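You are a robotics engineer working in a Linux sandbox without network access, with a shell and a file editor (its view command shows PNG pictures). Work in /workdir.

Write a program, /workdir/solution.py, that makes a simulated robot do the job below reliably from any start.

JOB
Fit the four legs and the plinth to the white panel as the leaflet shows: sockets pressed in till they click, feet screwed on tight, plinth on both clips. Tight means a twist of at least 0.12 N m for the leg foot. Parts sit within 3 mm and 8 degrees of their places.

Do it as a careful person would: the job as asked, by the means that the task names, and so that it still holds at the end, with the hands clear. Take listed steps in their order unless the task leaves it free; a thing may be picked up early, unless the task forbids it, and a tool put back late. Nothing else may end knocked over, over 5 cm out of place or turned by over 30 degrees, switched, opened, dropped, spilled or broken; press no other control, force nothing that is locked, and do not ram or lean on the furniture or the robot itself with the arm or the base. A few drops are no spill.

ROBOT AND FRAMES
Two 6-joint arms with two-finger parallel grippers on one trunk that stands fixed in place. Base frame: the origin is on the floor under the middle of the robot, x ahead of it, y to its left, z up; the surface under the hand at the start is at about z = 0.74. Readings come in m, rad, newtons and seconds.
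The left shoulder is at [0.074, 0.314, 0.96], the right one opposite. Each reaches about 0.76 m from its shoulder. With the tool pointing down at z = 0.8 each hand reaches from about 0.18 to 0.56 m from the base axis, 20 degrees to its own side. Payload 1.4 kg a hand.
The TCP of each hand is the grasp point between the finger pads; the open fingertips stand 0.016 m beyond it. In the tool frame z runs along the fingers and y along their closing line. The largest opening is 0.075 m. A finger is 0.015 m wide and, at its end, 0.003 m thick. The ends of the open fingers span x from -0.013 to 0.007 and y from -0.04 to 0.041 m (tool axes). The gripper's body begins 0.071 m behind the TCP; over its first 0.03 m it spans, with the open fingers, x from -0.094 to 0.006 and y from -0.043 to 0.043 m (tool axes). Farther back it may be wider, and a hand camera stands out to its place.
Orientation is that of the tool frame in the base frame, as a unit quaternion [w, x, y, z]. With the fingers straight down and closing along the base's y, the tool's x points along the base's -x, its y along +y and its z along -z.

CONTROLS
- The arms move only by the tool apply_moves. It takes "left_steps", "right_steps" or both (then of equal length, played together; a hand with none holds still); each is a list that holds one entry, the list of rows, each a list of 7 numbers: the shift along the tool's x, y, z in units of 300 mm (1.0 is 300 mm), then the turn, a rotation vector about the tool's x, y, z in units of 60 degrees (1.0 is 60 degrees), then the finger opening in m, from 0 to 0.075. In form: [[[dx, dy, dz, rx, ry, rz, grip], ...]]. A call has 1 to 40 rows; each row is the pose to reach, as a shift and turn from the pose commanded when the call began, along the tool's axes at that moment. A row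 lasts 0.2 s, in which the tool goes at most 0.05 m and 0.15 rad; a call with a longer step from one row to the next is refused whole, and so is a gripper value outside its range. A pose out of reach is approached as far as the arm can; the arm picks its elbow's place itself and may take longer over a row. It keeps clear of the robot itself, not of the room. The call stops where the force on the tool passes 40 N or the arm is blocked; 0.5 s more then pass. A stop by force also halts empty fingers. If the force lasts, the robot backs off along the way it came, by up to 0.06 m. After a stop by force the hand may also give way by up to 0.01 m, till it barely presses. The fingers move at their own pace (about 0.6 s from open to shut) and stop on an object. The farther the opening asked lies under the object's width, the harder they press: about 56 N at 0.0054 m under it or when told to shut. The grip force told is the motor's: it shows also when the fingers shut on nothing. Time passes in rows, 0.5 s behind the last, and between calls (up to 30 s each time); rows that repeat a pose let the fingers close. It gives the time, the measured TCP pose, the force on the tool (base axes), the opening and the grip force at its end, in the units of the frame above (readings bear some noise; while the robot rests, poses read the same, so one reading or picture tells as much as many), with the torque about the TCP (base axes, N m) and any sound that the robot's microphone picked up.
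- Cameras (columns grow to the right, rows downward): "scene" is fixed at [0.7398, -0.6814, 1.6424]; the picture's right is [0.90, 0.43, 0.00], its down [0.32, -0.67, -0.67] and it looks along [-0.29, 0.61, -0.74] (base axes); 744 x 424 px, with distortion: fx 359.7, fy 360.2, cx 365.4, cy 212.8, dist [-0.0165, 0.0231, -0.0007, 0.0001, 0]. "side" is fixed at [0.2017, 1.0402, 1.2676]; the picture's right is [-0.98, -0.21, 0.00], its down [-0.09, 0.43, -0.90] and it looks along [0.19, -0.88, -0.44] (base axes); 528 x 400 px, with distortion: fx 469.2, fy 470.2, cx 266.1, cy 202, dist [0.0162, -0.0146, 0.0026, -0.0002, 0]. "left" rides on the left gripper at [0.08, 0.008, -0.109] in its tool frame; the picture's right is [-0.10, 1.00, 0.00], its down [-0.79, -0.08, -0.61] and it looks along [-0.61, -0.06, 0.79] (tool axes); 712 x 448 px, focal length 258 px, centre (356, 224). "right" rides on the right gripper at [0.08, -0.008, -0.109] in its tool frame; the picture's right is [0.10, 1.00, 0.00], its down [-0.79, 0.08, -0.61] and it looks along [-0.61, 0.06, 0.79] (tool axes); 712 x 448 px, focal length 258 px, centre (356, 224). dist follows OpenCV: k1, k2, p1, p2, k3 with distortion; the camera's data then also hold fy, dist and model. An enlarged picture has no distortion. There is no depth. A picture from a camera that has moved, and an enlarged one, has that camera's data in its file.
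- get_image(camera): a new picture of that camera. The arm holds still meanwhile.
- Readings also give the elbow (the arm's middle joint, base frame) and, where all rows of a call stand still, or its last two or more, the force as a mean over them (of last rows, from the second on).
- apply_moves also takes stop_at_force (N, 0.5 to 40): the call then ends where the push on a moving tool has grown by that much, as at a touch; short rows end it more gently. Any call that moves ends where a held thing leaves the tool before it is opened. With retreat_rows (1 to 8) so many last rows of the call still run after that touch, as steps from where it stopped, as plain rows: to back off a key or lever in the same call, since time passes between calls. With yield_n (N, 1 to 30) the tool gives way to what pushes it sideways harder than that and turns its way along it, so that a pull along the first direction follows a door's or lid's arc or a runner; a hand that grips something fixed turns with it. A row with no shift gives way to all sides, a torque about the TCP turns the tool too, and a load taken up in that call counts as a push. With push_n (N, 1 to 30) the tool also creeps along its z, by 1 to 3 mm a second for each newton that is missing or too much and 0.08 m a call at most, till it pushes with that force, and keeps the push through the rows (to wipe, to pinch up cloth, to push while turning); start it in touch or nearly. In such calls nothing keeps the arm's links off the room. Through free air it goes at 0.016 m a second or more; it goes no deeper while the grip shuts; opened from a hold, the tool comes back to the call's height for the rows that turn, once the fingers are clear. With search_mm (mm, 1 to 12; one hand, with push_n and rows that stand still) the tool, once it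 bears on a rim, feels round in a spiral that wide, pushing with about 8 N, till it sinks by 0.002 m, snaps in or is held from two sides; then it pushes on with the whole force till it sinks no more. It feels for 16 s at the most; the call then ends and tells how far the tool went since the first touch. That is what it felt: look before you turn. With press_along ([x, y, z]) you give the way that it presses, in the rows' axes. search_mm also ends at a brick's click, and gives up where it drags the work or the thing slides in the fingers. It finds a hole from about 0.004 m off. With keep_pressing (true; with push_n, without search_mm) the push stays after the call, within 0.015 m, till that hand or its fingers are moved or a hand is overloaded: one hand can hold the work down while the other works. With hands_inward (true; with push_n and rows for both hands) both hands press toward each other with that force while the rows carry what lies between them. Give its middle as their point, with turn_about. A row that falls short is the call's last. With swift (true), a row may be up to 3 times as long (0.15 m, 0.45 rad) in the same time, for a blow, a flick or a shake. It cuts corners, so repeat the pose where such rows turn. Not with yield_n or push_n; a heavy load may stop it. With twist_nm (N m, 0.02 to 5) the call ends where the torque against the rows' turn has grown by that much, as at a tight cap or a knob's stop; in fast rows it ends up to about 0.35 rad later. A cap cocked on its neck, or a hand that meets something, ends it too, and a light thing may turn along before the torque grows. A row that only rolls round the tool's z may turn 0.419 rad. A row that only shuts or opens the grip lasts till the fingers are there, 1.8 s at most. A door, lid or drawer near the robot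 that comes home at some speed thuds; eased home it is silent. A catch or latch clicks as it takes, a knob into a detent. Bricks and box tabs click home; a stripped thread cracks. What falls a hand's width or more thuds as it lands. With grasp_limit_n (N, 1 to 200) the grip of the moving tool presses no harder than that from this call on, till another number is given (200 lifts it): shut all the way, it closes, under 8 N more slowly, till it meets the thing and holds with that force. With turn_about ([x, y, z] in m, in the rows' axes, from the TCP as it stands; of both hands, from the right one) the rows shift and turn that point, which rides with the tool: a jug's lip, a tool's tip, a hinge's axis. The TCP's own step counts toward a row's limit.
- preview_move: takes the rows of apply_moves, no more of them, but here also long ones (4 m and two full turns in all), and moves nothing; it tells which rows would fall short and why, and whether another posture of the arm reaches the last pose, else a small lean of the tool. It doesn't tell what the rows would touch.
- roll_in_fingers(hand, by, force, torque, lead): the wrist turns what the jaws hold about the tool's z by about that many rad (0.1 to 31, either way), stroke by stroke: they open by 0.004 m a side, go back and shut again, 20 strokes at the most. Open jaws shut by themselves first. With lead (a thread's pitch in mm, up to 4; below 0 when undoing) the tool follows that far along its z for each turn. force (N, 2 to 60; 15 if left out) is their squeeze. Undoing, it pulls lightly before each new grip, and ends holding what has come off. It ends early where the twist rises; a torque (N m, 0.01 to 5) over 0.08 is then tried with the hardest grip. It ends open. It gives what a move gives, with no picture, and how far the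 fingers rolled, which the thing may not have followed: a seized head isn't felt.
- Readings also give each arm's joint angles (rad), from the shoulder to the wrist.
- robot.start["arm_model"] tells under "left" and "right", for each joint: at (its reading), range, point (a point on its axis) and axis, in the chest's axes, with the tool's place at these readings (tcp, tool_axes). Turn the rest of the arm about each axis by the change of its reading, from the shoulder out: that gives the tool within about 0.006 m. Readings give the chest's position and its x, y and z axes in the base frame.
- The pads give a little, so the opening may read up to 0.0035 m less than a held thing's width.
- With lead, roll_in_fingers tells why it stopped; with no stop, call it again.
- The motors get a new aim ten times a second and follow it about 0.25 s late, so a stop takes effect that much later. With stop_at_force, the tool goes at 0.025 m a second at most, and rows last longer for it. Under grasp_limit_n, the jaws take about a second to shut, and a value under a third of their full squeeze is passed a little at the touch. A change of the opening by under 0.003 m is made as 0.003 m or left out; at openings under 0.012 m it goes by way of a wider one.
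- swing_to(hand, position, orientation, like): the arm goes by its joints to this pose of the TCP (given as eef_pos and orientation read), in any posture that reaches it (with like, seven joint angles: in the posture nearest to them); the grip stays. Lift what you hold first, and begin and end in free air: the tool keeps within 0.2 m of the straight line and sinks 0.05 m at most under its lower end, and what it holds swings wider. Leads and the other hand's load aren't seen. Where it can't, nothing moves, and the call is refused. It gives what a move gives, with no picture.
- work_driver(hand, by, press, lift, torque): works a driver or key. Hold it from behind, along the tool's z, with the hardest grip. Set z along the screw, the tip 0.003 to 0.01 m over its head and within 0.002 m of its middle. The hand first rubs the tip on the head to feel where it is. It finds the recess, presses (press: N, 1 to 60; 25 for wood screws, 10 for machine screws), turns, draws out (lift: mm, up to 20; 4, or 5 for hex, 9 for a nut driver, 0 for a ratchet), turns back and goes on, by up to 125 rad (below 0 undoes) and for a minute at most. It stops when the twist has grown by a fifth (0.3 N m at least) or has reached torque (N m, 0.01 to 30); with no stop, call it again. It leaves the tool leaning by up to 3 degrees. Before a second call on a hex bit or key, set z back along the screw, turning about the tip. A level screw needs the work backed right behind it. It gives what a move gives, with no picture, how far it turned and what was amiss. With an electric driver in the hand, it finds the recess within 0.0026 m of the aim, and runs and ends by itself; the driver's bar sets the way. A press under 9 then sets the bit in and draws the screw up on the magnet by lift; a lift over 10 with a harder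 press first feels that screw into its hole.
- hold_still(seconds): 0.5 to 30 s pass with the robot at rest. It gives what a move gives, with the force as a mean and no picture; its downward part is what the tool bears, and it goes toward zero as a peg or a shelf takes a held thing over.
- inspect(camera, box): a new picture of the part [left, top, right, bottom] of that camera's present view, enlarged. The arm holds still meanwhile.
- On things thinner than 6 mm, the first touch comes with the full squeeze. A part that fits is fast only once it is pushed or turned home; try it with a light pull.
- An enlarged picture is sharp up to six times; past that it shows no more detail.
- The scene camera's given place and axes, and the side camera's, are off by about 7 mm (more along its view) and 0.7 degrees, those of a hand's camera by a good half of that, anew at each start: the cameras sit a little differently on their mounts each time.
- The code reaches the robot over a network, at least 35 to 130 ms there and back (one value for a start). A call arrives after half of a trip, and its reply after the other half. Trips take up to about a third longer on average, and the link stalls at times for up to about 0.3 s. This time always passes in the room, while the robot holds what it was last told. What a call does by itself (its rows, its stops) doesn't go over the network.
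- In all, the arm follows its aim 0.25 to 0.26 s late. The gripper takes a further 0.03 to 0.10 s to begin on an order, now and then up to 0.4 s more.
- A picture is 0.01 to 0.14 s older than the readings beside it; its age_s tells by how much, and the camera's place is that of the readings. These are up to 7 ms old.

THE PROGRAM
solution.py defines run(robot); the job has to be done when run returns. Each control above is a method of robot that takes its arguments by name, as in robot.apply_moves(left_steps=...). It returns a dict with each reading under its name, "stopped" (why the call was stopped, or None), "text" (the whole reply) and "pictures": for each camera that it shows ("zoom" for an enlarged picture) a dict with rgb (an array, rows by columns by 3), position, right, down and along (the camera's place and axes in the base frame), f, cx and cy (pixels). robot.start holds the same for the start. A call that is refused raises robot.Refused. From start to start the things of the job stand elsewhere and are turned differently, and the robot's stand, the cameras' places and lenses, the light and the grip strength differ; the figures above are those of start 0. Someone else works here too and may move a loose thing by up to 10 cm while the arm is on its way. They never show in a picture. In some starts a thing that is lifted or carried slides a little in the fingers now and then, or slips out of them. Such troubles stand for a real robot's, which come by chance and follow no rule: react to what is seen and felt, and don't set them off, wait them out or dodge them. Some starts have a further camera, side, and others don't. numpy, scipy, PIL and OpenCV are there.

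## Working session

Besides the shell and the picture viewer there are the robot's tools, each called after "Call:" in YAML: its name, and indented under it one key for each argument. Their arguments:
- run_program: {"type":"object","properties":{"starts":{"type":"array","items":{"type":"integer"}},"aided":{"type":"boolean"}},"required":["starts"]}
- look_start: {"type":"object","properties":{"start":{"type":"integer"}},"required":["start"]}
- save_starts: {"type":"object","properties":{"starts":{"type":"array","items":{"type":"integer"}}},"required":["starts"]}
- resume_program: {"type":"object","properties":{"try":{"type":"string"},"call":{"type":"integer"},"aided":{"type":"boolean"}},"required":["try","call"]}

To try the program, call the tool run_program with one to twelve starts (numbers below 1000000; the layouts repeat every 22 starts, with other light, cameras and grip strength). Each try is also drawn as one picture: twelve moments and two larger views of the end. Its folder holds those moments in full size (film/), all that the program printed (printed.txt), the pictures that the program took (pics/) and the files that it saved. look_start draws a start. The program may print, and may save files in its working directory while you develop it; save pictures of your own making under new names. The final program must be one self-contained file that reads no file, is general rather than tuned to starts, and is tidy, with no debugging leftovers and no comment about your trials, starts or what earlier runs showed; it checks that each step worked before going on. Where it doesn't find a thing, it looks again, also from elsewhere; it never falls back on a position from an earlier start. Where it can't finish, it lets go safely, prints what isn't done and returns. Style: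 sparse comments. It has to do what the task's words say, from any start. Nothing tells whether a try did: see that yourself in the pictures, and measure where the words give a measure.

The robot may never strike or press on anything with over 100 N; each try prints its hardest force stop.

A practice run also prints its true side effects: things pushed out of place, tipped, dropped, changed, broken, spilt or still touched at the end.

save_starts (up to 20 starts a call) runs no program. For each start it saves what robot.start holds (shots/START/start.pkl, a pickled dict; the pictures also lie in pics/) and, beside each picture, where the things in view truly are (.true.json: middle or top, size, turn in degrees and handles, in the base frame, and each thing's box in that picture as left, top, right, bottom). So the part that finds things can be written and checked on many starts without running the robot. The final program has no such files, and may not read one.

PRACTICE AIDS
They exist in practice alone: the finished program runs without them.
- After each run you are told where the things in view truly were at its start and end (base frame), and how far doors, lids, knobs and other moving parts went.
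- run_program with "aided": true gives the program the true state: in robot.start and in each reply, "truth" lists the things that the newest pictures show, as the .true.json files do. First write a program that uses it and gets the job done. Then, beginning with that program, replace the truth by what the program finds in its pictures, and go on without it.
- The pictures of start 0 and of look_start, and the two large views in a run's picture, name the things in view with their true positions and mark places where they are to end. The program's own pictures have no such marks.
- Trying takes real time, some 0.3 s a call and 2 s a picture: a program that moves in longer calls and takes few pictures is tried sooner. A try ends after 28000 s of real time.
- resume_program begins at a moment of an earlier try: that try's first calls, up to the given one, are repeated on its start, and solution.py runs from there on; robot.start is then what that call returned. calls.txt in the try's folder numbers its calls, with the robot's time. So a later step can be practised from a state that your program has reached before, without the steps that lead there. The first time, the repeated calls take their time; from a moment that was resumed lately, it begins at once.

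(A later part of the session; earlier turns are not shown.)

```bash
cd /workdir; sed -n 330,644p dev/p9_steps.py
```

```text
    # The plinth.

    def plinth_ways(self, panel):
        """Ratings by arm and grasp for bringing the plinth onto its clips, with the panel at this pose."""
        tools, widths = grasps("plinth")
        change, home = panel @ inv(self.panel.T), self.home("plinth")
        bodies = FIXTURES + [Body(part.kind, change @ part.T) for part in self.fitted() if part.kind != "plinth"]
        poses = np.array([change @ home @ T @ tools for T in (pose(), pose([STAND_OFF, 0, OVER_CLIPS]))])
        return np.array([np.min([ratings(arm, T, widths, bodies, (), 0.2, FROM_THE_SIDE) for T in poses], 0)
                         for arm in self.arms])[..., 0]

    def drawn(self, hole, pull):
        """Where the panel slides to when the leg in this hole is drawn so far."""
        T = self.panel.T
        for _ in range(8):
            lever = T[:3, :3] @ np.r_[hole, 0] * MM
            w = np.cross(lever, pull / 8) / (0.16 ** 2 + lever @ lever)
            T = nudged(T, pull / 8 - np.cross(w, lever), w)
        return T

    def plan_draw(self, reach):
        """The hand, leg, grasp and pull that bring the panel to where reach rates it best; None if there is no gain."""
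        around = [body for body in self.things if not body.fitted and body is not self.panel] + FIXTURES

        def worth(T):
            moved = gap(self.table, T)
            excess = max(norm(moved[:3]) / 0.041, norm(moved[3:]) / (20 * DEG), 1) - 1
            return reach(T) - 4 * excess if excess < 0.1 else -np.inf

        best, plan = worth(self.panel.T) + 0.4, None
        pulls = square_grid(np.arange(-70, 21, 10), np.arange(-40, 46, 5)).reshape(-1, 3) * MM
        for hole, pull in itertools.product(NEAR, pulls):
            T, tube = self.drawn(hole, pull), self.legs[hole]["tube"]
            room = clearance(apply(T, self.panel.points)[None], 0.0, around, 0.018, False)[0]
            value = worth(T) - 3 * norm(pull) - 30 * (0.018 - room) - 9 * (room < 0.002)
            if value > best:
                tools, bodies = tube.T @ TUBE_HOLDS, self.bodies(tube) + FIXTURES
                ends = (tools, bodies), (T @ inv(self.panel.T) @ tools, around)
                rating = np.array([np.min([ratings(arm, at, 0.034, near, (), 0.2, FROM_THE_SIDE) for at, near in ends], 0)
                                   - self.doubts(arm, tools) - 20 * TUBE_HOLDS[..., 2, 3] for arm in self.arms])
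                if np.isfinite(rating.max()):
                    side, *at = np.unravel_index(rating.argmax(), rating.shape)
                    best, plan = value, (self.arms[side], hole, TUBE_HOLDS[tuple(at)], pull)
        log("draw", "%.2f -> %.2f" % (worth(self.panel.T), best), plan and (plan[0].side, plan[1], plan[3], gap(self.table, self.drawn(plan[1], plan[3]))))
        return plan

    def draw_panel(self, arm, hole, tool, pull):
        """Slides the panel a little by one of its legs."""
        self.park(self.other(arm))
        self.take(arm, self.legs[hole]["tube"], tool, 0.034, FROM_THE_SIDE)
        start, goal = arm.tip, self.drawn(hole, pull) @ inv(self.panel.T) @ arm.T
        for force in np.arange(2.5, 13, 0.8):
            arm.glide(goal, 0.2, force * unit(pull) - 4 * Z)
            log("  drawn", force, (arm.tip - start) * 1e3, arm.force)
            if (arm.tip - start - pull) @ unit(pull) > -0.005:
                break
        self.shift_panel(self.drawn(hole, (arm.tip - start) * [1, 1, 0]))
        arm.ease()
        self.let_go(arm)
        self.settle(hole)
        views = [self.view(arm, self.panel.T[:3, 3], aside, 18, 0.4) for aside in (-35, 0, 35)]
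        self.find_panel([view for view in views if view])

    def draw_nearer(self, reach):
        for _ in range(3):
            if plan := self.plan_draw(reach):
                self.draw_panel(*plan)
            else:
                break

    def carry(self, arm, goal):
        """Carries the plinth upright to the goal, by way of a place beside it if the straight way is too close."""
        start, bodies, best = arm.T @ arm.hold, self.around(arm), (-np.inf,)
        for out, aside in itertools.product((0, 0.02, 0.04), (0, -0.05, -0.1, -0.15)):
            via = goal @ pose([out, -aside * arm.sign, 0.006]) @ inv(arm.hold)
            path = np.vstack([arm.line(via), arm.line(goal @ inv(arm.hold), via)])
            if slack(path).min() > 0:
                room = min(clearance(carried(arm, path, arm.held, arm.hold), 0.0, bodies).min(),
                           clearance(*arm_cloud(arm, path, arm.width), bodies).min())
                best = max(best, (min(room, 0.015) - 0.01 * (out - aside), path), key=lambda way: way[0])
        log("carry", best[0])
        if best[0] < 0.002:
            raise Trouble("the plinth finds no free way")
        arm.follow(best[1], 0.35)

    def hang(self, arm, T, rise=0.0):
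        """Brings the plinth to where the shoulder alone would lower it by rise onto T."""
        arc = arm.rates()[:, 1]
        T = nudged(T, *(rise * arc / arc[2]).reshape(2, 3)) @ inv(arm.hold)
        arm.glide(T, 0.15)
        arm.correct(T, 0.0025, 5)

    def sight_plinth(self, arm, plinth):
        """Measures the plinth with the other hand's camera; gives how far it is off its place, in the panel's axes."""
        if arm.held:
            plinth.T = arm.T @ arm.hold
        guesses = [plinth.T @ pose(shift * X) for shift in (-0.015, 0.015)]
        self.measure(self.other(arm), plinth, PLINTH_STANDS, [6, 6, 5, 3, 2, 2], guesses)
        arm.hold = inv(arm.T) @ plinth.T
        log("plinth off", self.plinth_off(plinth.T)[:3] * 1e3, self.plinth_off(plinth.T)[3:] / DEG)
        return self.plinth_off(plinth.T)

    def plinth_off(self, T):
        return gap(pose(), inv(self.home("plinth")) @ T)

    def on_panel(self, T):
        return norm(self.plinth_off(T)[:2]) < 0.04

    def on_clips(self, T):
        return (abs(self.plinth_off(T)[[0, 1, 2, 5]]) < [0.0045, 0.009, ON_CLIPS - 0.007, 2.5 * DEG]).all()

    def plinth_starts(self):
        """The plinth, and the ratings by arm and grasp for lifting it."""
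        if not self.loose("plinth"):
            raise Lost("the plinth is not to be seen")
        plinth = self.loose("plinth")[0]
        return plinth, self.options("plinth", plinth.T, (0.06,), plinth)[..., 0]

    def take_plinth(self):
        (plinth, start), end = self.plinth_starts(), self.plinth_ways(self.panel.T)
        if self.on_panel(plinth.T):
            start = end
        rating = np.minimum(start, end) + 0.1 * (start + end)
        if not np.isfinite(rating.max()):
            raise Trouble("the plinth can't be brought to its place")
        side, k = np.unravel_index(rating.argmax(), rating.shape)
        arm, (tools, widths) = self.arms[side], grasps("plinth")
        log("plinth grasp", arm.side, k, start[side, k], end[side, k])
        self.park(self.other(arm))
        self.take(arm, plinth, tools[k, 0], widths[k], FROM_THE_SIDE if start is end else APPROACH)
        arm.load, arm.way_out = PLINTH_WEIGHT, FROM_THE_SIDE
        return arm

    def slide_on(self, arm, aside):
        """Tries to lower the plinth's rails over both clips."""
        home = self.home("plinth")
        tabs = [apply(inv(home) @ self.legs[hole]["clip"].T, 0.029 * X)[1] for hole in FAR]
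        target = home @ pose([-0.001, np.mean(tabs) + aside * MM, ON_CLIPS])
        self.hang(arm, target @ pose(0.002 * X), 0.009)
        arm.trim(target, (0, 2))
        log("  trimmed", (apply(inv(home), arm.tip) * 1e3).round(1), gap(home, arm.T @ arm.hold)[3:] / DEG)
        arm.lower(target[2, 3] - 0.012, 2)
        log("  lowered", (apply(inv(home), arm.tip) * 1e3).round(1), arm.force)
        if arm.tip[2] < target[2, 3] - 0.007:
            self.sight_plinth(arm, arm.held)
            if self.on_clips(arm.held.T):
                return True
        arm.ease()
        arm.lower(target[2, 3] + 0.009)
        return False

    def engage(self, arm):
        """Lifts the plinth and brings it down on the clips."""
        T, hover = arm.T, self.home("plinth") @ pose([STAND_OFF, 0, OVER_CLIPS])
        level = max(arm.tip[2] + 0.03, TABLE + 0.065) - arm.tip[2]
        for rise in (0.75 * level, level):
            arm.glide(nudged(T, rise * Z), 0.15)
            arm.weigh()
        self.carry(arm, hover)
        arm.weigh()
        for again, offsets in enumerate(((0, 1.8, -1.8), (0, -1, 1), (0, 3, -3))):
            self.hang(arm, hover)
            if again and max(self.sight_clip(self.other(arm), hole) for hole in FAR) > 6 * DEG:
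                raise Trouble("a clip has turned")
            self.sight_plinth(arm, arm.held)
            checkpoint(self, arm.robot, "hover")
            if any(self.slide_on(arm, aside) for aside in offsets):
                return
        raise Trouble("the plinth doesn't go onto the clips")

    def stand(self, arm, T):
        """Sets the held plinth down at T."""
        self.hang(arm, T, 0.005)
        arm.trim(T, (0, 2))
        log("  trimmed", (apply(inv(T), arm.tip) * 1e3).round(1), gap(T, arm.T @ arm.hold)[3:] / DEG)
        arm.lower(T[2, 3] - 0.002, 3)
        log("  lowered", (apply(inv(T), arm.tip) * 1e3).round(1), arm.force)
        arm.unload()
        log("  stood", (apply(inv(T), arm.tip) * 1e3).round(1), arm.force)
        self.let_go(arm)

    def stand_before_clips(self, arm):
        T, hover = arm.T @ arm.hold, self.home("plinth") @ pose([STAND_OFF, 0, OVER_CLIPS])
        self.hang(arm, nudged(T, max(hover[2, 3] - T[2, 3], 0) * Z))
        (self.hang if self.on_panel(T) else self.carry)(arm, hover)
        self.stand(arm, self.home("plinth") @ pose(BEFORE_CLIPS * X))

    def in_rail(self, plinth, hole):
        """Whether the head of this leg's clip is seen to lie in the plinth's rail."""
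        looker = self.arms[hole[1] < 0]
        self.park(self.other(looker))
        turned = self.sight_clip(looker, hole)
        head = apply(inv(plinth.T) @ self.legs[hole]["clip"].T, 0.033 * X)
        log("  head", head * 1e3)
        return turned < 9 * DEG and head[0] > -0.0065 and abs(head[1] - hole[1] * MM) < 0.005

    def fit_plinth(self, _=None):
        (plinth, start), missed = self.plinth_starts(), np.zeros(3)
        if not self.on_panel(plinth.T):
            self.draw_nearer(lambda T: (self.plinth_ways(T) + np.minimum(start, 0)).max())
        if not self.on_clips(plinth.T):
            for hole in FAR:
                self.align_clip(hole)
            checkpoint(self, self.arms[0].robot, "drawn")
        for allowed in (2.0, 2.2, 2.4, 2.6):
            engaged = self.on_clips(plinth.T)
            arm = self.take_plinth()
            if engaged:
                self.hang(arm, self.home("plinth"), 0.008)
                self.sight_plinth(arm, plinth)
            else:
                self.engage(arm)
            self.stand(arm, self.home("plinth") @ pose(-missed - CREEP * [1, -arm.sign, 0]))
            off = self.sight_plinth(arm, plinth)
            if not all(self.in_rail(plinth, hole) for hole in FAR):
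                self.stand_before_clips(self.take_plinth())
                raise Trouble("a clip has missed its rail")
            if norm(off[:2]) + max(off[2] - 0.002, 0) < allowed * MM and abs(off[3:]).max() < 3 * DEG:
                return
            missed = np.clip(missed + 0.5 * off[:3] * [1, 1, 0], -0.002, 0.002)
        raise Trouble("the plinth doesn't stand in its place")

    # The whole job.

    def open_steps(self):
        """The steps still to do, in the leaflet's order; one whose part has gone is open again."""
        steps = [(name, hole) for name, _, holes in STEPS for hole in holes]
        self.done -= {(name, hole) for name, kind, holes in STEPS for hole in holes if hole and kind not in self.legs[hole]}
        return [step for step in steps if step not in self.done]

    def free(self, arm):
        """Empties the hand without dropping anything."""
        part = arm.held
        if part is None or part.fitted:
            if part:
                arm.ease()
            return self.let_go(arm)
        part.T = arm.T @ arm.hold
        if part.kind != "plinth":
            return self.set_down(arm, *self.stopovers(part))
        rest = next(body.T for body in self.things if body.kind == "rest")
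        if self.on_clips(part.T):
            self.stand(arm, self.home("plinth"))
        elif norm(gap(part.T, rest)[:3]) < 0.02:
            self.stand(arm, rest)
        else:
            self.stand_before_clips(arm)

    def withdraw(self):
        for arm in self.arms:
            self.free(arm)
        for arm in self.arms:
            self.park(arm)

    def give_up(self, arm):
        """Lowers whatever the hand still holds till it rests on something, and lets go."""
        while arm.held and not arm.held.fitted and arm.tip[2] > TABLE:
            level = arm.tip[2]
            arm.glide(nudged(arm.T, -0.015 * Z), 0.2)
            if arm.tip[2] > level - 0.006:
                break
        self.let_go(arm)
        self.park(arm)


STEPS = [("fit_socket", "socket", HOLES), ("fit_tube", "tube", HOLES), ("fit_clip", "clip", FAR),
         ("fit_foot", "foot", HOLES), ("tighten", "foot", HOLES), ("fit_plinth", "plinth", [None])]
FAULTS = (Trouble, ArithmeticError, ValueError, LookupError, cv2.error)


def describe(name, hole):
    place = f" ({'far' if hole in FAR else 'near'} {'left' if hole[1] > 0 else 'right'} leg)" if hole else ""
    return name.replace("_", " ") + place


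def work(job, unsure=True):
    failures = collections.Counter()
    while steps := job.open_steps():
        name, hole = step = steps[0]
        try:
            if unsure:
                job.withdraw()
                job.take_stock()
                unsure = False
                checkpoint(job, job.arms[0].robot, "stock")
                continue
            log("#####", name, hole, "t%.0f" % job.arms[0].reply["clock"], "t%.0f" % job.arms[1].reply["clock"])
            job.tried = []
            getattr(job, name)(hole)
            job.done.add(step)
            checkpoint(job, job.arms[0].robot, name)
        except FAULTS as fault:
            print(f"{describe(*step)}: {fault}")
            log("!!!!!", traceback.format_exc()[-900:] if not isinstance(fault, Trouble) else fault)
            snapshot(job)
            job.failed += job.tried
            job.tried, unsure = [], True
            failures[step] += 1
            if failures[step] > MOST_FAILURES:
                break
    for clear in (job.withdraw, *(functools.partial(job.give_up, arm) for arm in job.arms)):
        try:
            clear()
        except FAULTS as fault:
            print(f"clearing the hands: {fault}")
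    left = [describe(*step) for step in job.open_steps()]
    print("Not done: " + ", ".join(left) if left else "All steps are done.")


MOST_FAILURES = 6


def run(robot):
    work(Job(robot))
```

```bash
cd /workdir; dev/L 056_start12 | grep -v "anchor\|^  \[v\|correct\|swing_to\|checkpoint\|drag\|poke\|trim" | grep -n "stock\|#####\|!!!!!\|plan" | cut -c1-600 | head -60; ls runs/056_start12 | head -30
```

```text
2:stock [('tube', 0.86, [0.543, 0.351, 0.801], 1), ('tube', 0.77, [0.594, 0.176, 0.801], 1), ('tube', 0.82, [0.501, 0.414, 0.8], 0), ('tube', 0.73, [0.565, 0.475, 0.801], 1), ('foot', 0.86, [0.646, -0.178, 0.76], 0), ('foot', 0.79, [0.289, -0.269, 0.761], 1), ('socket', 0.76, [0.291, 0.361, 0.767], 1), ('socket', 0.73, [0.359, 0.456, 0.76], 1), ('socket', 0.73, [0.481, 0.266, 0.76], 1), ('socket', 0.72, [0.379, 0.547, 0.759], 1), ('foot', 0.75, [0.376, -0.169, 0.769], 0), ('foot', 0.77, [0.377, -0.257, 0.768], 1), ('clip', 0.98, [0.663, -0.007, 0.748], 0), ('clip', 0.88, [0.46, 0.501, 0.748], 
3:##### fit_socket (65, -100) t75 t134
4:plan socket value 3.58 left [0.3593 0.4562 0.7601] lean 1 tilt 25 None
21:##### fit_socket (65, 100) t198 t134
22:plan socket value 4.01 left [0.3794 0.5468 0.7586] lean 1 tilt 0 None
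36:##### fit_socket (-95, -100) t240 t134
37:plan socket value 4.06 left [0.4809 0.266  0.7599] lean 1 tilt 0 None
52:##### fit_socket (-95, 100) t280 t134
53:plan socket value 4.05 left [0.2913 0.3607 0.767 ] lean 1 tilt 0 None
67:##### fit_tube (65, -100) t321 t134
68:plan tube value 3.36 left [0.5015 0.4143 0.8   ] lean 0 tilt 35 None
80:##### fit_tube (65, 100) t362 t134
81:plan tube value 3.77 left [0.5434 0.3515 0.8007] lean 1 tilt 15 None
93:##### fit_tube (-95, -100) t392 t134
94:plan tube value 3.65 left [0.5653 0.4748 0.801 ] lean 1 tilt 20 None
106:##### fit_tube (-95, 100) t432 t134
107:plan tube value 3.56 left [0.5939 0.1765 0.8012] lean 1 tilt 25 None
119:##### fit_clip (65, -100) t469 t134
120:plan clip value 2.54 left [0.4598 0.5011 0.7483] lean 1 tilt 35 None
140:##### fit_clip (65, 100) t559 t567
141:!!!!! no clip can be brought to its place
144:stock [('foot', 0.84, [0.644, -0.178, 0.76], 1), ('foot', 0.79, [0.375, -0.169, 0.768], 2), ('foot', 0.72, [0.374, -0.257, 0.769], 1), ('foot', 0.6, [0.286, -0.269, 0.763], 2), ('clip', 0.79, [0.664, -0.007, 0.748], 1)] [ 0.4428 -0.3734  0.8196]
145:##### fit_clip (65, 100) t616 t654
146:!!!!! no clip can be brought to its place
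149:stock [('foot', 0.84, [0.643, -0.178, 0.761], 1), ('foot', 0.65, [0.377, -0.169, 0.768], 0), ('foot', 0.67, [0.378, -0.257, 0.769], 0), ('foot', 0.62, [0.29, -0.27, 0.763], 1), ('clip', 0.89, [0.663, -0.007, 0.747], 1)] [ 0.4442 -0.3732  0.8193]
150:##### fit_clip (65, 100) t710 t746
151:!!!!! no clip can be brought to its place
154:stock [('foot', 0.85, [0.643, -0.178, 0.762], 1), ('foot', 0.74, [0.375, -0.169, 0.768], 1), ('foot', 0.78, [0.378, -0.257, 0.767], 2), ('foot', 0.62, [0.29, -0.269, 0.762], 1), ('clip', 0.9, [0.663, -0.007, 0.747], 0)] [ 0.4434 -0.373   0.8189]
155:##### fit_clip (65, 100) t810 t848
156:!!!!! no clip can be brought to its place
159:stock [('foot', 0.84, [0.375, -0.169, 0.768], 1), ('foot', 0.85, [0.643, -0.178, 0.761], 0), ('foot', 0.72, [0.374, -0.257, 0.769], 1), ('foot', 0.57, [0.286, -0.269, 0.763], 1), ('clip', 0.78, [0.663, -0.008, 0.748], 0)] [ 0.4429 -0.3735  0.8196]
160:##### fit_clip (65, 100) t910 t948
161:!!!!! no clip can be brought to its place
164:stock [('foot', 0.89, [0.644, -0.178, 0.761], 1), ('foot', 0.84, [0.378, -0.257, 0.767], 1), ('foot', 0.8, [0.376, -0.169, 0.768], 1), ('foot', 0.66, [0.289, -0.269, 0.762], 1), ('clip', 0.88, [0.664, -0.007, 0.746], 0)] [ 0.4428 -0.373   0.8185]
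165:##### fit_clip (65, 100) t1006 t1042
166:!!!!! no clip can be brought to its place
169:stock [('foot', 0.9, [0.644, -0.178, 0.761], 1), ('foot', 0.8, [0.289, -0.27, 0.761], 1), ('foot', 0.84, [0.378, -0.257, 0.767], 1), ('foot', 0.76, [0.375, -0.169, 0.768], 1), ('clip', 0.88, [0.663, -0.007, 0.747], 0)] [ 0.4431 -0.3729  0.8188]
170:##### fit_clip (65, 100) t1103 t1141
171:!!!!! no clip can be brought to its place
calls.txt
film
film.png
log.txt
pics
printed.txt
solution.py
state_117.pkl
state_156.pkl
state_184.pkl
state_216.pkl
state_250.pkl
state_281.pkl
state_305.pkl
state_335.pkl
state_365.pkl
state_433.pkl
state_436.pkl
state_506.pkl
state_509.pkl
state_576.pkl
state_579.pkl
state_646.pkl
state_649.pkl
state_716.pkl
state_719.pkl
state_786.pkl
state_789.pkl
state_856.pkl
state_859.pkl
```

```bash
cd /workdir; cat dev/p4_arm.py
```

```text
# ---------------------------------------------------------------- one arm

# For each joint: the lead that beats its friction, its play (rad), and the flex that the readings miss (rad per N m).
FRICTION = np.array([3, 13, 13, 8, 8, 7]) * 1e-3
PLAY = np.array([2.4, 1.2, 0.6, 0.3, 0.8, 0.7]) * 1e-3
FLEX = np.array([0, 1, 1.5, 6.5, 22, 0]) * 1e-3
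# Spread of the other reading errors: joint zeros, shift of the tool, tilt of the shoulder, camera shift and turn.
READING_ERRORS = np.array([20, 20, 20, 60, 50, 50, 30, 30, 10, 6, 8, 4, 4, 4, 10, 10, 10]) * 1e-3
SHOULDER_TILT = -0.02
WIDEST, FULL_GRIP = 0.075, 200


def camera_pose(picture):
    axes = np.array([picture["right"], picture["down"], picture["along"]]).T
    return pose(picture["position"], Rotation.from_matrix(axes).as_matrix())


class Arm:
    """Moves one arm in true room coordinates and takes pictures with its camera."""

    def __init__(self, robot, side):
        self.robot, self.side, self.sign = robot, side, 1 if side == "left" else -1
        self.base = np.array([0.06, 0.3 * self.sign, 0.96])
        self.errors, self.sightings = np.zeros(len(READING_ERRORS)), []
        self.q, self.way, self.aim, self.urge = None, np.zeros(6), None, np.zeros(6)
        self.lag = {1: FRICTION.copy(), -1: -FRICTION}
        self.held, self.hold, self.grip, self.limit = None, pose(), WIDEST, FULL_GRIP
        self.span, self.way_out, self.load, self.borne = 0.0, (), 0.0, np.zeros(6)
        self.note(robot.start)
        self.lens = robot.get_image(camera=side)["pictures"][side]
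        camera, tool = camera_pose(self.lens), chain(self.base, self.q)[0]
        self.mount = pose([0.08, 0.008 * self.sign, -0.1095], (inv(tool) @ camera)[:3, :3])
        self.skew = (tool @ self.mount)[:3, 3] - camera[:3, 3]

    def note(self, reply):
        self.reply, self.width = reply, reply[self.side + "_gripper_width"]
        self.force, self.twist = np.array(reply[self.side + "_contact_force"]), reply[self.side + "_torque"][2]
        R = Rotation.from_quat(np.roll(reply[self.side + "_orientation"], -1)).as_matrix()
        q = np.delete(reply[self.side + "_joint angles"], 2) - np.array([0, 0, 1, 1, 1, 0]) * np.pi / 2
        self.arrive(q * [-self.sign, 1, 1, 1, self.sign, self.sign], pose(reply[self.side + "_eef_pos"], R), 0.4, 0.8)

    def arrive(self, q, T, q_spread, turn_spread):
        """Takes note of the joint angles that best agree with q and the tool pose T (spreads in mrad)."""
        tool, places, axes = chain(self.base, q)
        weights = q_spread / np.repeat([0.1, turn_spread], 3)
        J = weights[:, None] * jacobian(tool, places, axes)
        q = q + np.linalg.solve(J.T @ J + np.eye(6), J.T @ (weights * gap(tool, T)))
        if self.q is not None:
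            self.way = np.clip(self.way + (q - self.q) / PLAY, -1, 1)
        self.q = q

    # The true hand differs from the readings; a few pictures of the panel tell how.

    def shoulder(self, errors):
        return pose(self.base, turn([errors[9], errors[10] + SHOULDER_TILT, 0]))

    def misread(self, q, errors):
        """What the readings q miss: by zeros and flex, and by the shift of the tool, which grows as the elbow straightens."""
        frames = chain(0 * Z, q)
        J = jacobian(*frames)
        shift = np.broadcast_to(np.r_[errors[6:9], 0, 0, 0], q.shape)[..., None]
        shift = J.swapaxes(-1, -2) @ np.linalg.solve(J @ J.swapaxes(-1, -2) + 1e-4 * np.eye(6), shift)
        return errors[:6] + FLEX * own_weight(*frames), shift[..., 0]

    def frames(self, q, errors=None):
        """The true tool poses, joint places and joint axes."""
        errors = self.errors if errors is None else errors
        (T, places, axes), shoulder = chain(0 * Z, q + sum(self.misread(q, errors))), self.shoulder(errors)
        return shoulder @ T, apply(shoulder, places), axes @ shoulder[:3, :3].T

    def truly(self, q, errors=None):
        return self.frames(q, errors)[0]

    def joints(self, T):
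        """The readings at which the tool truly is at the poses T; NaN out of reach."""
        every = joints_for(0 * Z, inv(self.shoulder(self.errors)) @ T).reshape(-1, 6)
        near = slack(every) > -0.4
        q = goal = every[near]
        for _ in range(3):
            plain, shift = self.misread(q, self.errors)
            wanted, k = (goal - plain)[:, 2] - STRAIGHT, shift[:, 2] * (q[:, 2] - STRAIGHT)
            bend = (wanted + np.sqrt(np.maximum(wanted ** 2 - 4 * k, 0))) / 2
            q = goal - plain - shift + np.outer(shift[:, 2] - k / np.maximum(bend, 0.05), FOLDING)
        every[near], every[~near] = np.where((wanted ** 2 > 4 * k)[:, None], q, np.nan), np.nan
        return every.reshape(T.shape[:-2] + (6,))

    def bend(self, q):
        """How far the elbow is from the end of the arm's true reach."""
        bend, shift = q[..., 2] - STRAIGHT, self.errors[6] * np.cos(q[..., 0]) + self.errors[7] * np.sin(q[..., 0])
        return bend - abs(shift) / 0.129 / np.maximum(bend, 0.05)

    def true_mount(self, errors=None):
        errors = self.errors if errors is None else errors
        return nudged(self.mount, errors[11:14], errors[14:17])

    @property
    def links(self):
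        """The joint angles with the play of the gears and the flex under the load."""
        return self.q - PLAY * self.way - FLEX * self.borne / (FLEX + 1 / STIFFNESS)

    @property
    def T(self):
        return self.truly(self.links)

    def calibrate(self, panel, movable):
        """Fits the reading errors to the sightings of the panel, and its place too if it is movable."""
        q, seen, root = (np.array(v) for v in zip(*self.sightings))
        # Straight ahead of the shoulder and near the table, the tool's place is read about right.
        ahead = pose(self.base + [0.24, 0, -0.16], DOWN)
        q = np.vstack([q, joints_for(self.base, ahead)])

        def placed(x):
            return nudged(panel.T, x[-3:] * [1, 1, 0], Z * x[-1]) if movable else panel.T

        def misses(x):
            errors = x[:-3] * READING_ERRORS
            T, P = self.truly(q, errors), placed(x)
            found = T[:-1] @ self.true_mount(errors) @ seen
            miss = np.c_[found[:, :3, 3] - P[:3, 3], turn_of(found[:, :3, :3] @ P[:3, :3].T)]
            miss = (root @ miss[..., None]).ravel()
            return np.r_[miss / (1 + miss ** 2 / 9) ** 0.25, x, (T[-1] - ahead)[:3, 3] / (2 * MM)]

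        x = least_squares(misses, np.r_[self.errors / READING_ERRORS, 0, 0, 0], method="lm").x
        self.errors, panel.T = x[:-3] * READING_ERRORS, placed(x)

    # Pictures.

    def own_bodies(self, T):
        return [Body("hand", T, fingers(self.width, 1.5)), Body("hand", T, HOUSING)]

    def look(self, points=None):
        """A picture from the hand, enlarged round the points if some are given."""
        if points is None:
            picture = self.robot.get_image(camera=self.side)["pictures"][self.side]
        else:
            whole = View(self.lens, self.T @ self.true_mount())
            pixels = whole.project(points)[0]
            low, high = np.clip([pixels.min(0), pixels.max(0)], 0, whole.size)
            half = whole.size * np.clip(((high - low) / whole.size).max(), 1 / 6, 1) / 2
            middle = np.clip((low + high) / 2, half, whole.size - half)
            frame = [int(round(v)) for v in (*(middle - half), *(middle + half))]
            picture = self.robot.inspect(camera=self.side, box=frame)["pictures"]["zoom"]
        self.arrive(self.q, nudged(camera_pose(picture), self.skew) @ inv(self.mount), 2, 0.2)
        view = View(picture, self.T @ self.true_mount(), self.own_bodies(self.T))
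        view.q, view.width = self.links, self.width
        return view

    # Motion.

    def call(self, name, **arguments):
        try:
            self.note(getattr(self.robot, name)(**arguments))
        except self.robot.Refused as refusal:
            raise Refusal(f"{name} was refused: {refusal}") from None
        stopped = self.reply["stopped"] or ("fell short" if " short" in self.reply["text"] else "")
        if stopped:
            self.aim = None
        if "left the tool" in stopped:
            self.held, self.load, self.borne = None, 0.0, np.zeros(6)
            raise Slipped("a part slipped out of the fingers")
        return stopped

    def take_aim(self):
        """Commands an absolute pose, so that the rows that follow start from a known one."""
        aim = self.q + self.borne if self.aim is None else self.aim
        T = chain(self.base, aim)[0]
        with contextlib.suppress(Refusal):
            self.call("swing_to", hand=self.side, position=T[:3, 3].tolist(), like=self.reply[self.side + "_joint angles"],
                      orientation=np.roll(Rotation.from_matrix(T[:3, :3]).as_quat(), 1).tolist())
        self.aim = aim

    def command(self, aims, grip=None, **options):
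        """Sends one row for each set of joint angles; tells why the arm stopped early, if it did."""
        if self.aim is None:
            self.take_aim()
        self.grip = self.grip if grip is None else grip
        aims = np.array(aims)
        for step in np.diff([self.aim, *aims], axis=0):
            self.urge = np.where(abs(step) > 0.0005, np.sign(step), self.urge)
        while len(aims):
            steps = inv(chain(self.base, self.aim)[0]) @ chain(self.base, aims[:40])[0]
            turns = turn_of(steps)
            n = max(1, int(np.cumprod(norm(turns) < 1.5).sum()))
            rows = np.c_[steps[:n, :3, 3] / 0.3, turns[:n] / (60 * DEG), np.full(n, self.grip)]
            stopped = self.call("apply_moves", **{self.side + "_steps": [rows.tolist()]}, **options)
            if stopped:
                return stopped
            self.aim, aims = aims[n - 1], aims[n:]
        return ""

    def paced(self, path, speed):
        """Rows along a path of joint angles that start and end gently."""
        path = np.array(path)
        dense = np.vstack([np.linspace(a, b, 12, endpoint=False) for a, b in zip(path, path[1:])] + [path[-1:]])
        T = chain(self.base, dense)[0]
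        shifts = norm(np.diff(T[:, :3, 3], axis=0))
        turns = norm(turn_of(T[1:, :3, :3] @ T[:-1, :3, :3].transpose(0, 2, 1)))
        length = np.r_[0, np.cumsum(np.maximum(shifts / 0.042, turns / 0.125) / speed + 1e-9)]
        n = int(np.ceil(length[-1] + 0.8)) if length[-1] > 0.5 else 1
        strides = np.r_[0.6, np.ones(n - 2), 0.6] if n > 1 else np.ones(1)
        at = np.cumsum(strides) / strides.sum() * length[-1]
        return np.array([np.interp(at, length, joint) for joint in dense.T]).T

    def friction(self, way):
        """How far the command leads joints that move this way."""
        return np.where(way > 0, self.lag[1], self.lag[-1]) + 0.1 * abs(self.borne) * way

    def follow(self, path, speed=1.0, grip=None, push=None):
        """Leads the joints along a path, with the command far enough ahead to beat their friction.

        With push, the tip pushes with that force on the way, and eases off at the end.
        """
        if self.aim is None:
            self.take_aim()
        start, stuck, way = self.q, self.links, self.way
        aims, lead = [self.aim], self.aim - stuck - PLAY * way - self.borne
        for q in self.paced([stuck, *path], speed * 0.9):
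            moves = abs(q - stuck) > 0.002
            way, stuck = np.where(moves, np.sign(q - stuck), way), np.where(moves, q, stuck)
            lead = np.where(moves, self.friction(way), lead)
            aim = stuck + PLAY * way + lead
            aims.append(aim + self.strain(q, 0 * Z if push is None else push))
        self.borne = self.strain(stuck, 0 * Z)
        if push is not None:
            aims.append(aim + self.borne)
        self.send(aims[1:], grip)
        if not self.load and not (self.held and self.held.fitted):
            for sign, lag in self.lag.items():
                lag += ((way == sign) & (sign * (self.q - start) > 0.05)) * 0.2 * np.clip(
                    self.aim - self.q - lag, -0.008, 0.008)

    def split(self, aims):
        """Rows from the present command through the aims, short enough to be accepted."""
        rows = []
        for a, b in zip([self.aim, *aims], aims):
            step = gap(*chain(self.base, [a, b])[0])
            rows += list(np.linspace(a, b, int(max(norm(step[:3]) / 0.047, norm(step[3:]) / 0.135)) + 2)[1:])
        return rows

    def send(self, aims, grip=None):
        if stopped := self.command(self.split(aims), grip):
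            raise Trouble(f"the {self.side} arm was stopped: {stopped}")

    def line(self, T, start=None):
        """Joint angles along the straight way to T."""
        start = self.T if start is None else start
        n = int(norm(gap(start, T) * np.repeat([1, 0.2], 3)) / 0.02) + 1
        return self.joints(np.array([between(start, T, (i + 1) / n) for i in range(n)]))

    def glide(self, T, speed=0.5, push=None):
        path = self.line(T)
        if slack(path).min() < -0.06:
            raise Trouble("a pose is out of reach")
        self.follow(path, speed, push=push)

    def inch(self, step):
        """Moves the joints by small steps; for those that turn back, the command first crosses most of the friction."""
        if self.aim is None:
            self.take_aim()
        way = np.sign(step) * (abs(step) > 0.0012)
        across = np.where(way == self.urge, 0.05, 0.7) * (self.friction(way) - self.friction(-way))
        self.send(np.linspace(self.aim, self.aim + step * abs(way) + across + PLAY * (way - self.way) * abs(way), 3)[1:])

    def correct(self, T, within, tries=3):
        """Takes out what friction has left of the way to T, till the miss along each of its axes is within bounds."""
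        for _ in range(tries):
            miss, step = gap(self.T, T), self.joints(T) - self.links
            log("  correct", (miss * 1e3).round(1), (step * 1e3).round(1))
            if (abs(miss[:3] @ T[:3, :3]) < within).all() and norm(miss[3:]) < 8 * np.max(within) or not abs(step).max() < 0.15:
                break
            self.inch(step)

    def work_fingers(self, grip, limit=FULL_GRIP):
        if self.aim is None:
            self.take_aim()
        options, self.limit = {} if limit == self.limit else {"grasp_limit_n": limit}, limit
        self.command([self.aim] * 2, grip, **options)

    # Fine work with the end of the held part.

    @property
    def tip(self):
        return (self.T @ self.hold)[:3, 3]

    def rates(self, q=None):
        """How the tip shifts and turns with each joint."""
        T, places, axes = self.frames(self.q if q is None else q)
        return jacobian(T @ self.hold, places, axes)

    def strain(self, q, force):
        """How far the command must lead each joint to carry the load and push with the force."""
        J = self.rates(q)[:3]
        return force @ J / STIFFNESS + self.load * J[2] * (FLEX + 1 / STIFFNESS)

    def weigh(self):
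        """Corrects the load by how far the joints hang behind their command."""
        rate = self.rates()[2] / STIFFNESS
        behind = self.aim - self.q - self.friction(self.urge)
        self.load = np.clip(rate @ behind / (rate @ rate), 2, 10)
        self.borne = self.strain(self.q, 0 * Z)
        log("weigh %.2f" % self.load, ((behind - rate * self.load) * 1e3).round(1), self.urge)

    def unload(self):
        """Hands the load over to what the part stands on."""
        borne, self.load, self.borne = self.borne, 0.0, np.zeros(6)
        self.send(np.linspace(self.aim, self.aim - borne, 5)[1:])

    def trim(self, T, axes=()):
        """Turns the joints whose steps are the finest, till the shoulder alone would lower the tip onto T.

        The held part is also set straight about the given axes of T.
        """
        rows = block_diag(np.eye(3), 0.1 * T[:3, list(axes)].T)
        free = [1, 3, 4, 0, 5][:len(rows)]
        for _ in range(7):
            J, miss, step = rows @ self.rates(), rows @ gap(self.T @ self.hold, T), np.zeros(6)
            left = miss - J[:, 1] * miss[2] / J[2, 1]
            log("trim", left * 1e3, miss[2] * 1e3)
            if norm(left) < (0.5 + 0.15 * len(axes)) * MM:
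                break
            step[free] = np.linalg.solve(J[:, free], miss)
            self.inch(np.clip(step, -0.05, 0.05) * (np.arange(6) != 1))

    def lower(self, level, pushes=0):
        """Brings the tip to the level by the shoulder alone; each of the pushes adds about a newton if it stays short."""
        shoulder = np.eye(6)[1] / self.rates()[2, 1]
        self.follow([self.links + shoulder * (level - self.tip[2])], 0.2)
        for _ in range(pushes):
            if self.tip[2] > level + 0.003:
                self.inch(-0.003 * shoulder)

    def rise(self, by):
        """Lifts the tip straight up as far as the arm reaches well, and the rest of the way from the shoulder."""
        level, path = self.tip[2] + by, self.line(nudged(self.T, by * Z))
        good = np.cumprod((slack(path) > -0.06) & (self.bend(path) > 0.15)) > 0
        if good.any():
            self.follow(path[good], 0.2)
        if not good.all():
            self.lower(level)

    def bear(self, T, force, rows=3):
        """Commands the held part to T, and so much farther that its tip pushes with the force; tells of a stop."""
        if self.aim is None:
            self.take_aim()
        goal = self.joints(T @ inv(self.hold))
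        lead = self.strain(self.q, force)
        step = goal - self.links + lead - self.strain(self.q, 0 * Z)
        aim = goal + PLAY * self.way + lead + (abs(step) > 0.002) * self.friction(np.sign(step)) * [1, 1, 1, 0.5, 0.5, 0.5]
        if slack(aim) < -0.15:
            raise Trouble("the arm can't press there")
        self.borne = self.strain(self.q, 0 * Z)
        return self.command(self.split(np.linspace(self.aim, aim, rows + 1)[1:]))

    def ease(self):
        """Stops pushing."""
        if self.aim is not None:
            self.command(self.split(np.linspace(self.aim, self.links + PLAY * self.way + self.borne, 4)[1:]))

    def heard(self, sound):
        return any(line.startswith("heard") and sound in line for line in self.reply["text"].splitlines())
```

```bash
cd /workdir/dev; cat ld.py; cat h.py; cat p5_room.py
```

```text
exec(open('/workdir/dev/tools.py').read())
def log(*a): print(*a)
def show(*a,**k): pass
class U(pickle.Unpickler):
    def persistent_load(s,i): return None if i[0]=='robot' else globals()[i[1]]
def state(run,n): return U(open(f'/workdir/runs/{run}/state_{n}.pkl','rb')).load()
def seen(path):
    v,b,o,extra=U(open('/workdir/runs/'+path,'rb')).load()
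    v.rgb=cv2.imdecode(v.rgb,1);return v,[Body(*x) for x in b],[Body(*x) for x in o],extra
def run_views(run,B,lo=0,hi=10**9):
    out=[]
    for f in sorted(glob.glob(f'/workdir/runs/{run}/pics/*.png'),key=lambda f:int(f.split('/')[-1].split('_')[0])):
        n=int(f.split('/')[-1].split('_')[0]);side=f[:-4].split('_')[-1]
        if side not in('left','right') or not lo<=n<=hi: continue
        j=json.load(open(f[:-4]+'.json'));j['rgb']=np.ascontiguousarray(cv2.imread(f)[:,:,::-1])
        arm=B.arms[side=='right'];arm.arrive(nudged(camera_pose(j),arm.skew)@inv(arm.mount));arm.width=0.075
        v=View(j,arm.T@arm.true_mount(),arm.own_bodies(arm.T));v.n=n;v.width=0.075;out.append(v)
    return out
def first_state(run):
    n=min(int(f.split('_')[-1][:-4]) for f in glob.glob(f'/workdir/runs/{run}/state_*.pkl'));return state(run,n)[0]
def convert(B):
    """old state -> new model"""
    if len(B.arms[0].errors)==17: return B
    P=Body('panel',B.table.copy())
    for a in B.arms:
        a.sightings=[(q-PLAY*w,s,r) for q,w,s,r in a.sightings];a.errors=np.zeros(17);a.urge=a.way.copy();a.calibrate(P,a is B.arms[0])
    change=P.T@inv(B.table)
    for b in {id(b):b for b in B.things+[B.panel]}.values(): b.T=change@b.T
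    B.table=P.T;return B
import pickle,time,sys,traceback
np.set_printoptions(precision=4,suppress=True,linewidth=190)
LOG=open('log.txt','w')
def log(*a): print(*a,file=LOG,flush=True)
KNOWN=('stops so far','clock','left_','right_','chest','left joints','right joints')
class Logged:
    def __init__(s,r): s.r=r;s.start=r.start;s.Refused=r.Refused;s.n=0;s.truth=r.start.get('truth')
    def __getattr__(s,name):
        def f(**kw):
            s.n+=1
            try: rep=getattr(s.r,name)(**kw)
            except s.r.Refused as e: log('  #%d'%s.n,name,'REFUSED',e);raise
            if 'truth' in rep: s.truth=rep['truth']
            if 'clock' in rep:
                extra=[l for l in rep['text'].split('\n') if l and not l.startswith(KNOWN) and not l.startswith('truth')]
                opt={k:v for k,v in kw.items() if not k.endswith('_steps') and k not in('position','orientation')}
                if extra or opt: log('  #%d'%s.n,'t%.0f'%rep['clock'],name,opt or '',' | '.join(extra))
            return rep
        return f
class _P(pickle.Pickler):
    def persistent_id(s,o):
        if isinstance(o,Logged): return ('robot',)
        if isinstance(o,type) and globals().get(o.__name__) is o and o.__name__ in ('Arm','Bench','Job','Body','Round','Block','View','Part','Grasp'): return ('class',o.__name__)
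        if o is UNSEEN: return ('class','UNSEEN')
class _U(pickle.Unpickler):
    def persistent_load(s,i): return s.robot if i[0]=='robot' else globals()[i[1]]
def checkpoint(B,robot,tag='',extra=None):
    with open('state_%d.pkl'%robot.n,'wb') as f: _P(f).dump((B,extra))
    log('== checkpoint',robot.n,tag)
def restore(robot,run,n):
    with open('/workdir/runs/%s/state_%d.pkl'%(run,n),'rb') as f:
        u=_U(f);u.robot=robot;robot.n=n;return u.load()
def packed(v): return dict(rgb=v.rgb,f=v.f,cx=v.centre[0]+PIXEL_ORIGIN,cy=v.centre[1]+PIXEL_ORIGIN,T=v.T,hidden=[(b.T) for b in v.hidden],width=v.width)
_n=[0]
def show(view,bodies,others=(),tag='',extra=None):
    im=np.clip(255*(view.rgb[:,:,::-1]/255.)**(1/1.4),0,255).astype('uint8').copy()
    for b in bodies:
        for u in expected_edges(b,view,[o for o in list(bodies)+list(others) if o is not b],2*MM,False,0.8*(b.kind=='clip'))[1]: cv2.circle(im,tuple(np.round(u*16).astype(int)),10,(0,255,0),-1,cv2.LINE_AA,4)
    _n[0]+=1;cv2.imwrite('v%03d_%s.jpg'%(_n[0],tag),im)
    LOG.write('  [v%03d]\n'%_n[0]);v=copy.copy(view);v.rgb=cv2.imencode('.png',view.rgb)[1]
    with open('v%03d_%s.pkl'%(_n[0],tag),'wb') as f: _P(f).dump((v,[(b.kind,b.T,None if b.solids is SHAPES.get(b.kind) else b.solids) for b in bodies],[(b.kind,b.T,None if b.solids is SHAPES.get(b.kind) else b.solids) for b in others],extra))
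def run2(robot): work(Job(robot))
def run(robot):
  try: run2(Logged(robot))
  except Exception: print(traceback.format_exc()[-300:]);log(traceback.format_exc())
def upgrade(B):
    if len(B.arms[0].errors)!=17:
        P=Body('panel',B.table.copy())
        for a in B.arms:
            a.sightings=[(q-PLAY*w,s,r) for q,w,s,r in a.sightings];a.errors=np.zeros(17);a.urge=a.way.copy();a.calibrate(P,a is B.arms[0])
        change=P.T@inv(B.table)
        for b in {id(b):b for b in B.things+[B.panel]}.values(): b.T=change@b.T
        B.table=P.T
    for k,v in dict(table=B.panel.T.copy(),surveys=1,done=set(),tried=[],failed=[]).items(): B.__dict__.setdefault(k,v)
    for a in B.arms:
        for k,v in dict(hold=pose(),limit=200,span=0.,way_out=(),load=0.,borne=np.zeros(6),twist=0.).items(): a.__dict__.setdefault(k,v)
    for b in B.things:
        b.__dict__.setdefault('found',1.)
        if b.kind in SHAPES: b.solids=SHAPES[b.kind]
    return B
def truths(robot,at=None,tag='',names=None):
    if robot.truth is None: return
    robot.get_image(camera='scene')
    log('   T',tag,' | '.join('%s %s y%.0f t%.0f'%(t['name'],t['centre'],t['yaw'],t['tilt']) for t in robot.truth if (names and t['name'] in names) or at is not None and np.hypot(t['centre'][0]-at[0],t['centre'][1]-at[1])<0.03))
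def load_view(path):
    with open(path,'rb') as f: v,b,o,extra=_U(f).load()
    v.rgb=cv2.imdecode(v.rgb,1);return v,[Body(*x) for x in b],[Body(*x) for x in o],extra
def snapshot(job):
    r=job.arms[0].robot;_n[0]+=1;ims=[]
    for cam in ('scene','left','right'):
        ims.append(cv2.resize(np.asarray(r.get_image(camera=cam)['pictures'][cam]['rgb'])[:,:,::-1],(712,424)))
    cv2.imwrite('v%03d_fault.jpg'%_n[0],np.hstack(ims));checkpoint(job,r,'fault')


# ---------------------------------------------------------------- keeping clear

FIXTURES = [Body("robot", pose(), [box((-100, 159), (-424, 424), (700, 909))]),
            *(Body("robot", pose(), [Round(880, 1030, 62, BLACK, at=(60, y))]) for y in (300, -300)),
            Body("wall", pose(), [box((850, 1000), (-900, 900), (700, 1500))])]
UNSEEN = Body("unseen", pose(), [box((200, 800), (-750, 750), (740, 900))])
PALM = [(x * MM, y * MM, -68 * MM) for x in range(-77, 0, 17) for y in range(-30, 31, 20)]
HAND_POINTS = np.vstack([solid.skin(16 * MM) for solid in HOUSING + CAMERA_ARM] + [PALM])
FINGER_POINTS = np.vstack([solid.skin(9 * MM) for solid in fingers(0.002)[::2]])


def arm_cloud(arm, q, width):
    """Points and their radii that cover the hand and the links behind it, for joint angles q (n, 6)."""
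    T, places, axes = arm.frames(q)
    hand = np.vstack([FINGER_POINTS, HAND_POINTS]) @ T[:, :3, :3].transpose(0, 2, 1) + T[:, None, :3, 3]
    hand[:, :len(FINGER_POINTS)] += np.sign(FINGER_POINTS[:, 1:2]) * (T[:, :3, 1] * np.c_[width / 2 - MM])[:, None]
    motor = places[:, 4] + 0.045 * axes[:, 4]
    links = [places[:, 4], motor, (motor + places[:, 3]) / 2]
    links += [places[:, 3] + t * (places[:, 2] - places[:, 3]) for t in (0, 0.15, 0.3, 0.5, 0.75, 1)]
    radii = np.r_[np.zeros(hand.shape[1]), np.full(len(links), 0.042)]
    return np.concatenate([hand, np.stack(links, 1)], 1), radii


def clearance(points, radii, bodies, enough=0.04, table=True):
    """For each set of points (n, m, 3), the least distance to the table and the bodies."""
    radii, flat = np.broadcast_to(radii, points.shape[:2]).ravel(), points.reshape(-1, 3)
    columns, least = flat.T.copy(), np.minimum(flat[:, 2] - TABLE * table - radii, enough)
    for body in bodies:
        corners = apply(body.T, body.points)
        low, high = corners.min(0) - enough, corners.max(0) + enough
        near = np.flatnonzero((columns[1] + radii > low[1]) & (columns[1] - radii < high[1]))
        for k in (2, 0):
            near = near[(columns[k, near] + radii[near] > low[k]) & (columns[k, near] - radii[near] < high[k])]
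        if len(near):
            least[near] = np.minimum(least[near], body.distance(flat[near]) - radii[near])
    return least.reshape(points.shape[:2]).min(1)


def carried(arm, q, part, hold):
    T = arm.truly(q) @ hold
    return part.points @ T[:, :3, :3].transpose(0, 2, 1) + T[:, None, :3, 3]


def as_obstacle(arm, q, width):
    points, radii = arm_cloud(arm, q[None], width)
    links = [Body("link", pose(p)) for p in points[0][radii > 0]]
    return links + [Body("hand", arm.truly(q), fingers(width) + HOUSING + CAMERA_ARM)]


def climb(arm, q, room):
    """Small steps from the joint angles q toward height and room."""
    path, steps = [q], unit(np.random.default_rng(0).normal(size=(70, 6))) * [0.025, 0.025, 0.04, 0.06, 0.06, 0.08]
    while len(path) < 22:
        near = path[-1] + steps
        near = near[(slack(near) > min(slack(path[-1]), 0.02)) & (arm.bend(near) > min(arm.bend(path[-1]), 0.4))]
        free = room(near)
        worth = arm.truly(near)[:, 2, 3] + 0.025 * np.log(np.clip(free, 0, 0.03) + 0.003) + 10 * np.minimum(free, 0)
        path.append(near[worth.argmax()])
    return path[::3]


def route(arm, goal, bodies):
    """A way to the joint angles that keeps clear of the bodies, rising from the shoulder where need be."""

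    def room(q):
        free = clearance(*arm_cloud(arm, q, arm.width), bodies)
        if arm.held:
            free = np.minimum(free, clearance(carried(arm, q, arm.held, arm.hold), 0.0, bodies))
        return free

    def raised(q, by):
        return np.maximum(q - by * np.array([0, 1, -0.25 * (by > 0.5), 0, 0, 0]), np.minimum(LOW, q))

    def paths():
        yield from arches([arm.q], [goal])
        if best[0] < -0.008:
            out, into = climb(arm, arm.q, room), climb(arm, goal, room)[::-1]
            for ends in ((out, [goal]), ([arm.q], into), (out, into)):
                yield from arches(*ends)

    def arches(out, into):
        for up, down in sorted(itertools.product((0, 0.12, 0.25, 0.45, 0.7), repeat=2), key=sum):
            yield [*out, raised(out[-1], up), raised(into[0], down), *into]

    ends = np.array([arm.q, goal])
    tight, spots = room(ends), arm.truly(ends)[:, :3, 3]
    best = (-np.inf,)
    for path in paths():
        q = np.vstack([np.linspace(a, b, int(abs(b - a).max() / 0.05) + 2) for a, b in zip(path, path[1:])])
        away = norm(arm.truly(q)[:, None, :3, 3] - spots)
        wanted = np.minimum(0.03, (np.minimum(tight, 0.03) - 0.003 + 0.15 * away).min(1))
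        free = room(q)
        best = max(best, ((free - wanted).min(), path[1:], free.min()), key=lambda way: way[0])
        if best[0] >= 0:
            break
    log("route %.4f %.4f" % (best[0], best[2]), len(best[1])) if best[0] < -0.005 or len(best[1]) > 3 else 0
    if best[0] < -0.015 and best[2] < min(tight.min() - 0.002, 0.006):
        raise Trouble(f"the {arm.side} arm finds no free way")
    return best[1]


def viewpoint(arm, target, heading, tilt, distance, aside=0.0):
    """Joint angles from which the camera sees the target, clear of the fingers."""
    R = pointing(heading, tilt)
    ray = arm.mount[:3, :3] @ unit(np.array([aside, -0.42, 1]))
    return arm.joints(pose(target - R @ (arm.mount[:3, 3] + ray * distance), R))


def bearing(arm, point):
    return np.arctan2(point[1] - arm.base[1], point[0] - arm.base[0])


def lookout(arm, target, aside, tilt, distance, bodies):
    """The viewpoint nearest to the one asked for that the arm can take with room to spare."""
    for more, farther in sorted(itertools.product(range(0, 50, 5), (0, 0.03, 0.06, 0.1, -0.04)),
                                key=lambda change: change[0] + 400 * abs(change[1])):
        q = viewpoint(arm, target, bearing(arm, target) + aside * DEG, (tilt + more) * DEG, distance + farther)
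        if slack(q) > 0.06 and arm.bend(q) > 0.3 and clearance(*arm_cloud(arm, q[None], arm.width), bodies)[0] > 0.025:
            return q
    return None
```

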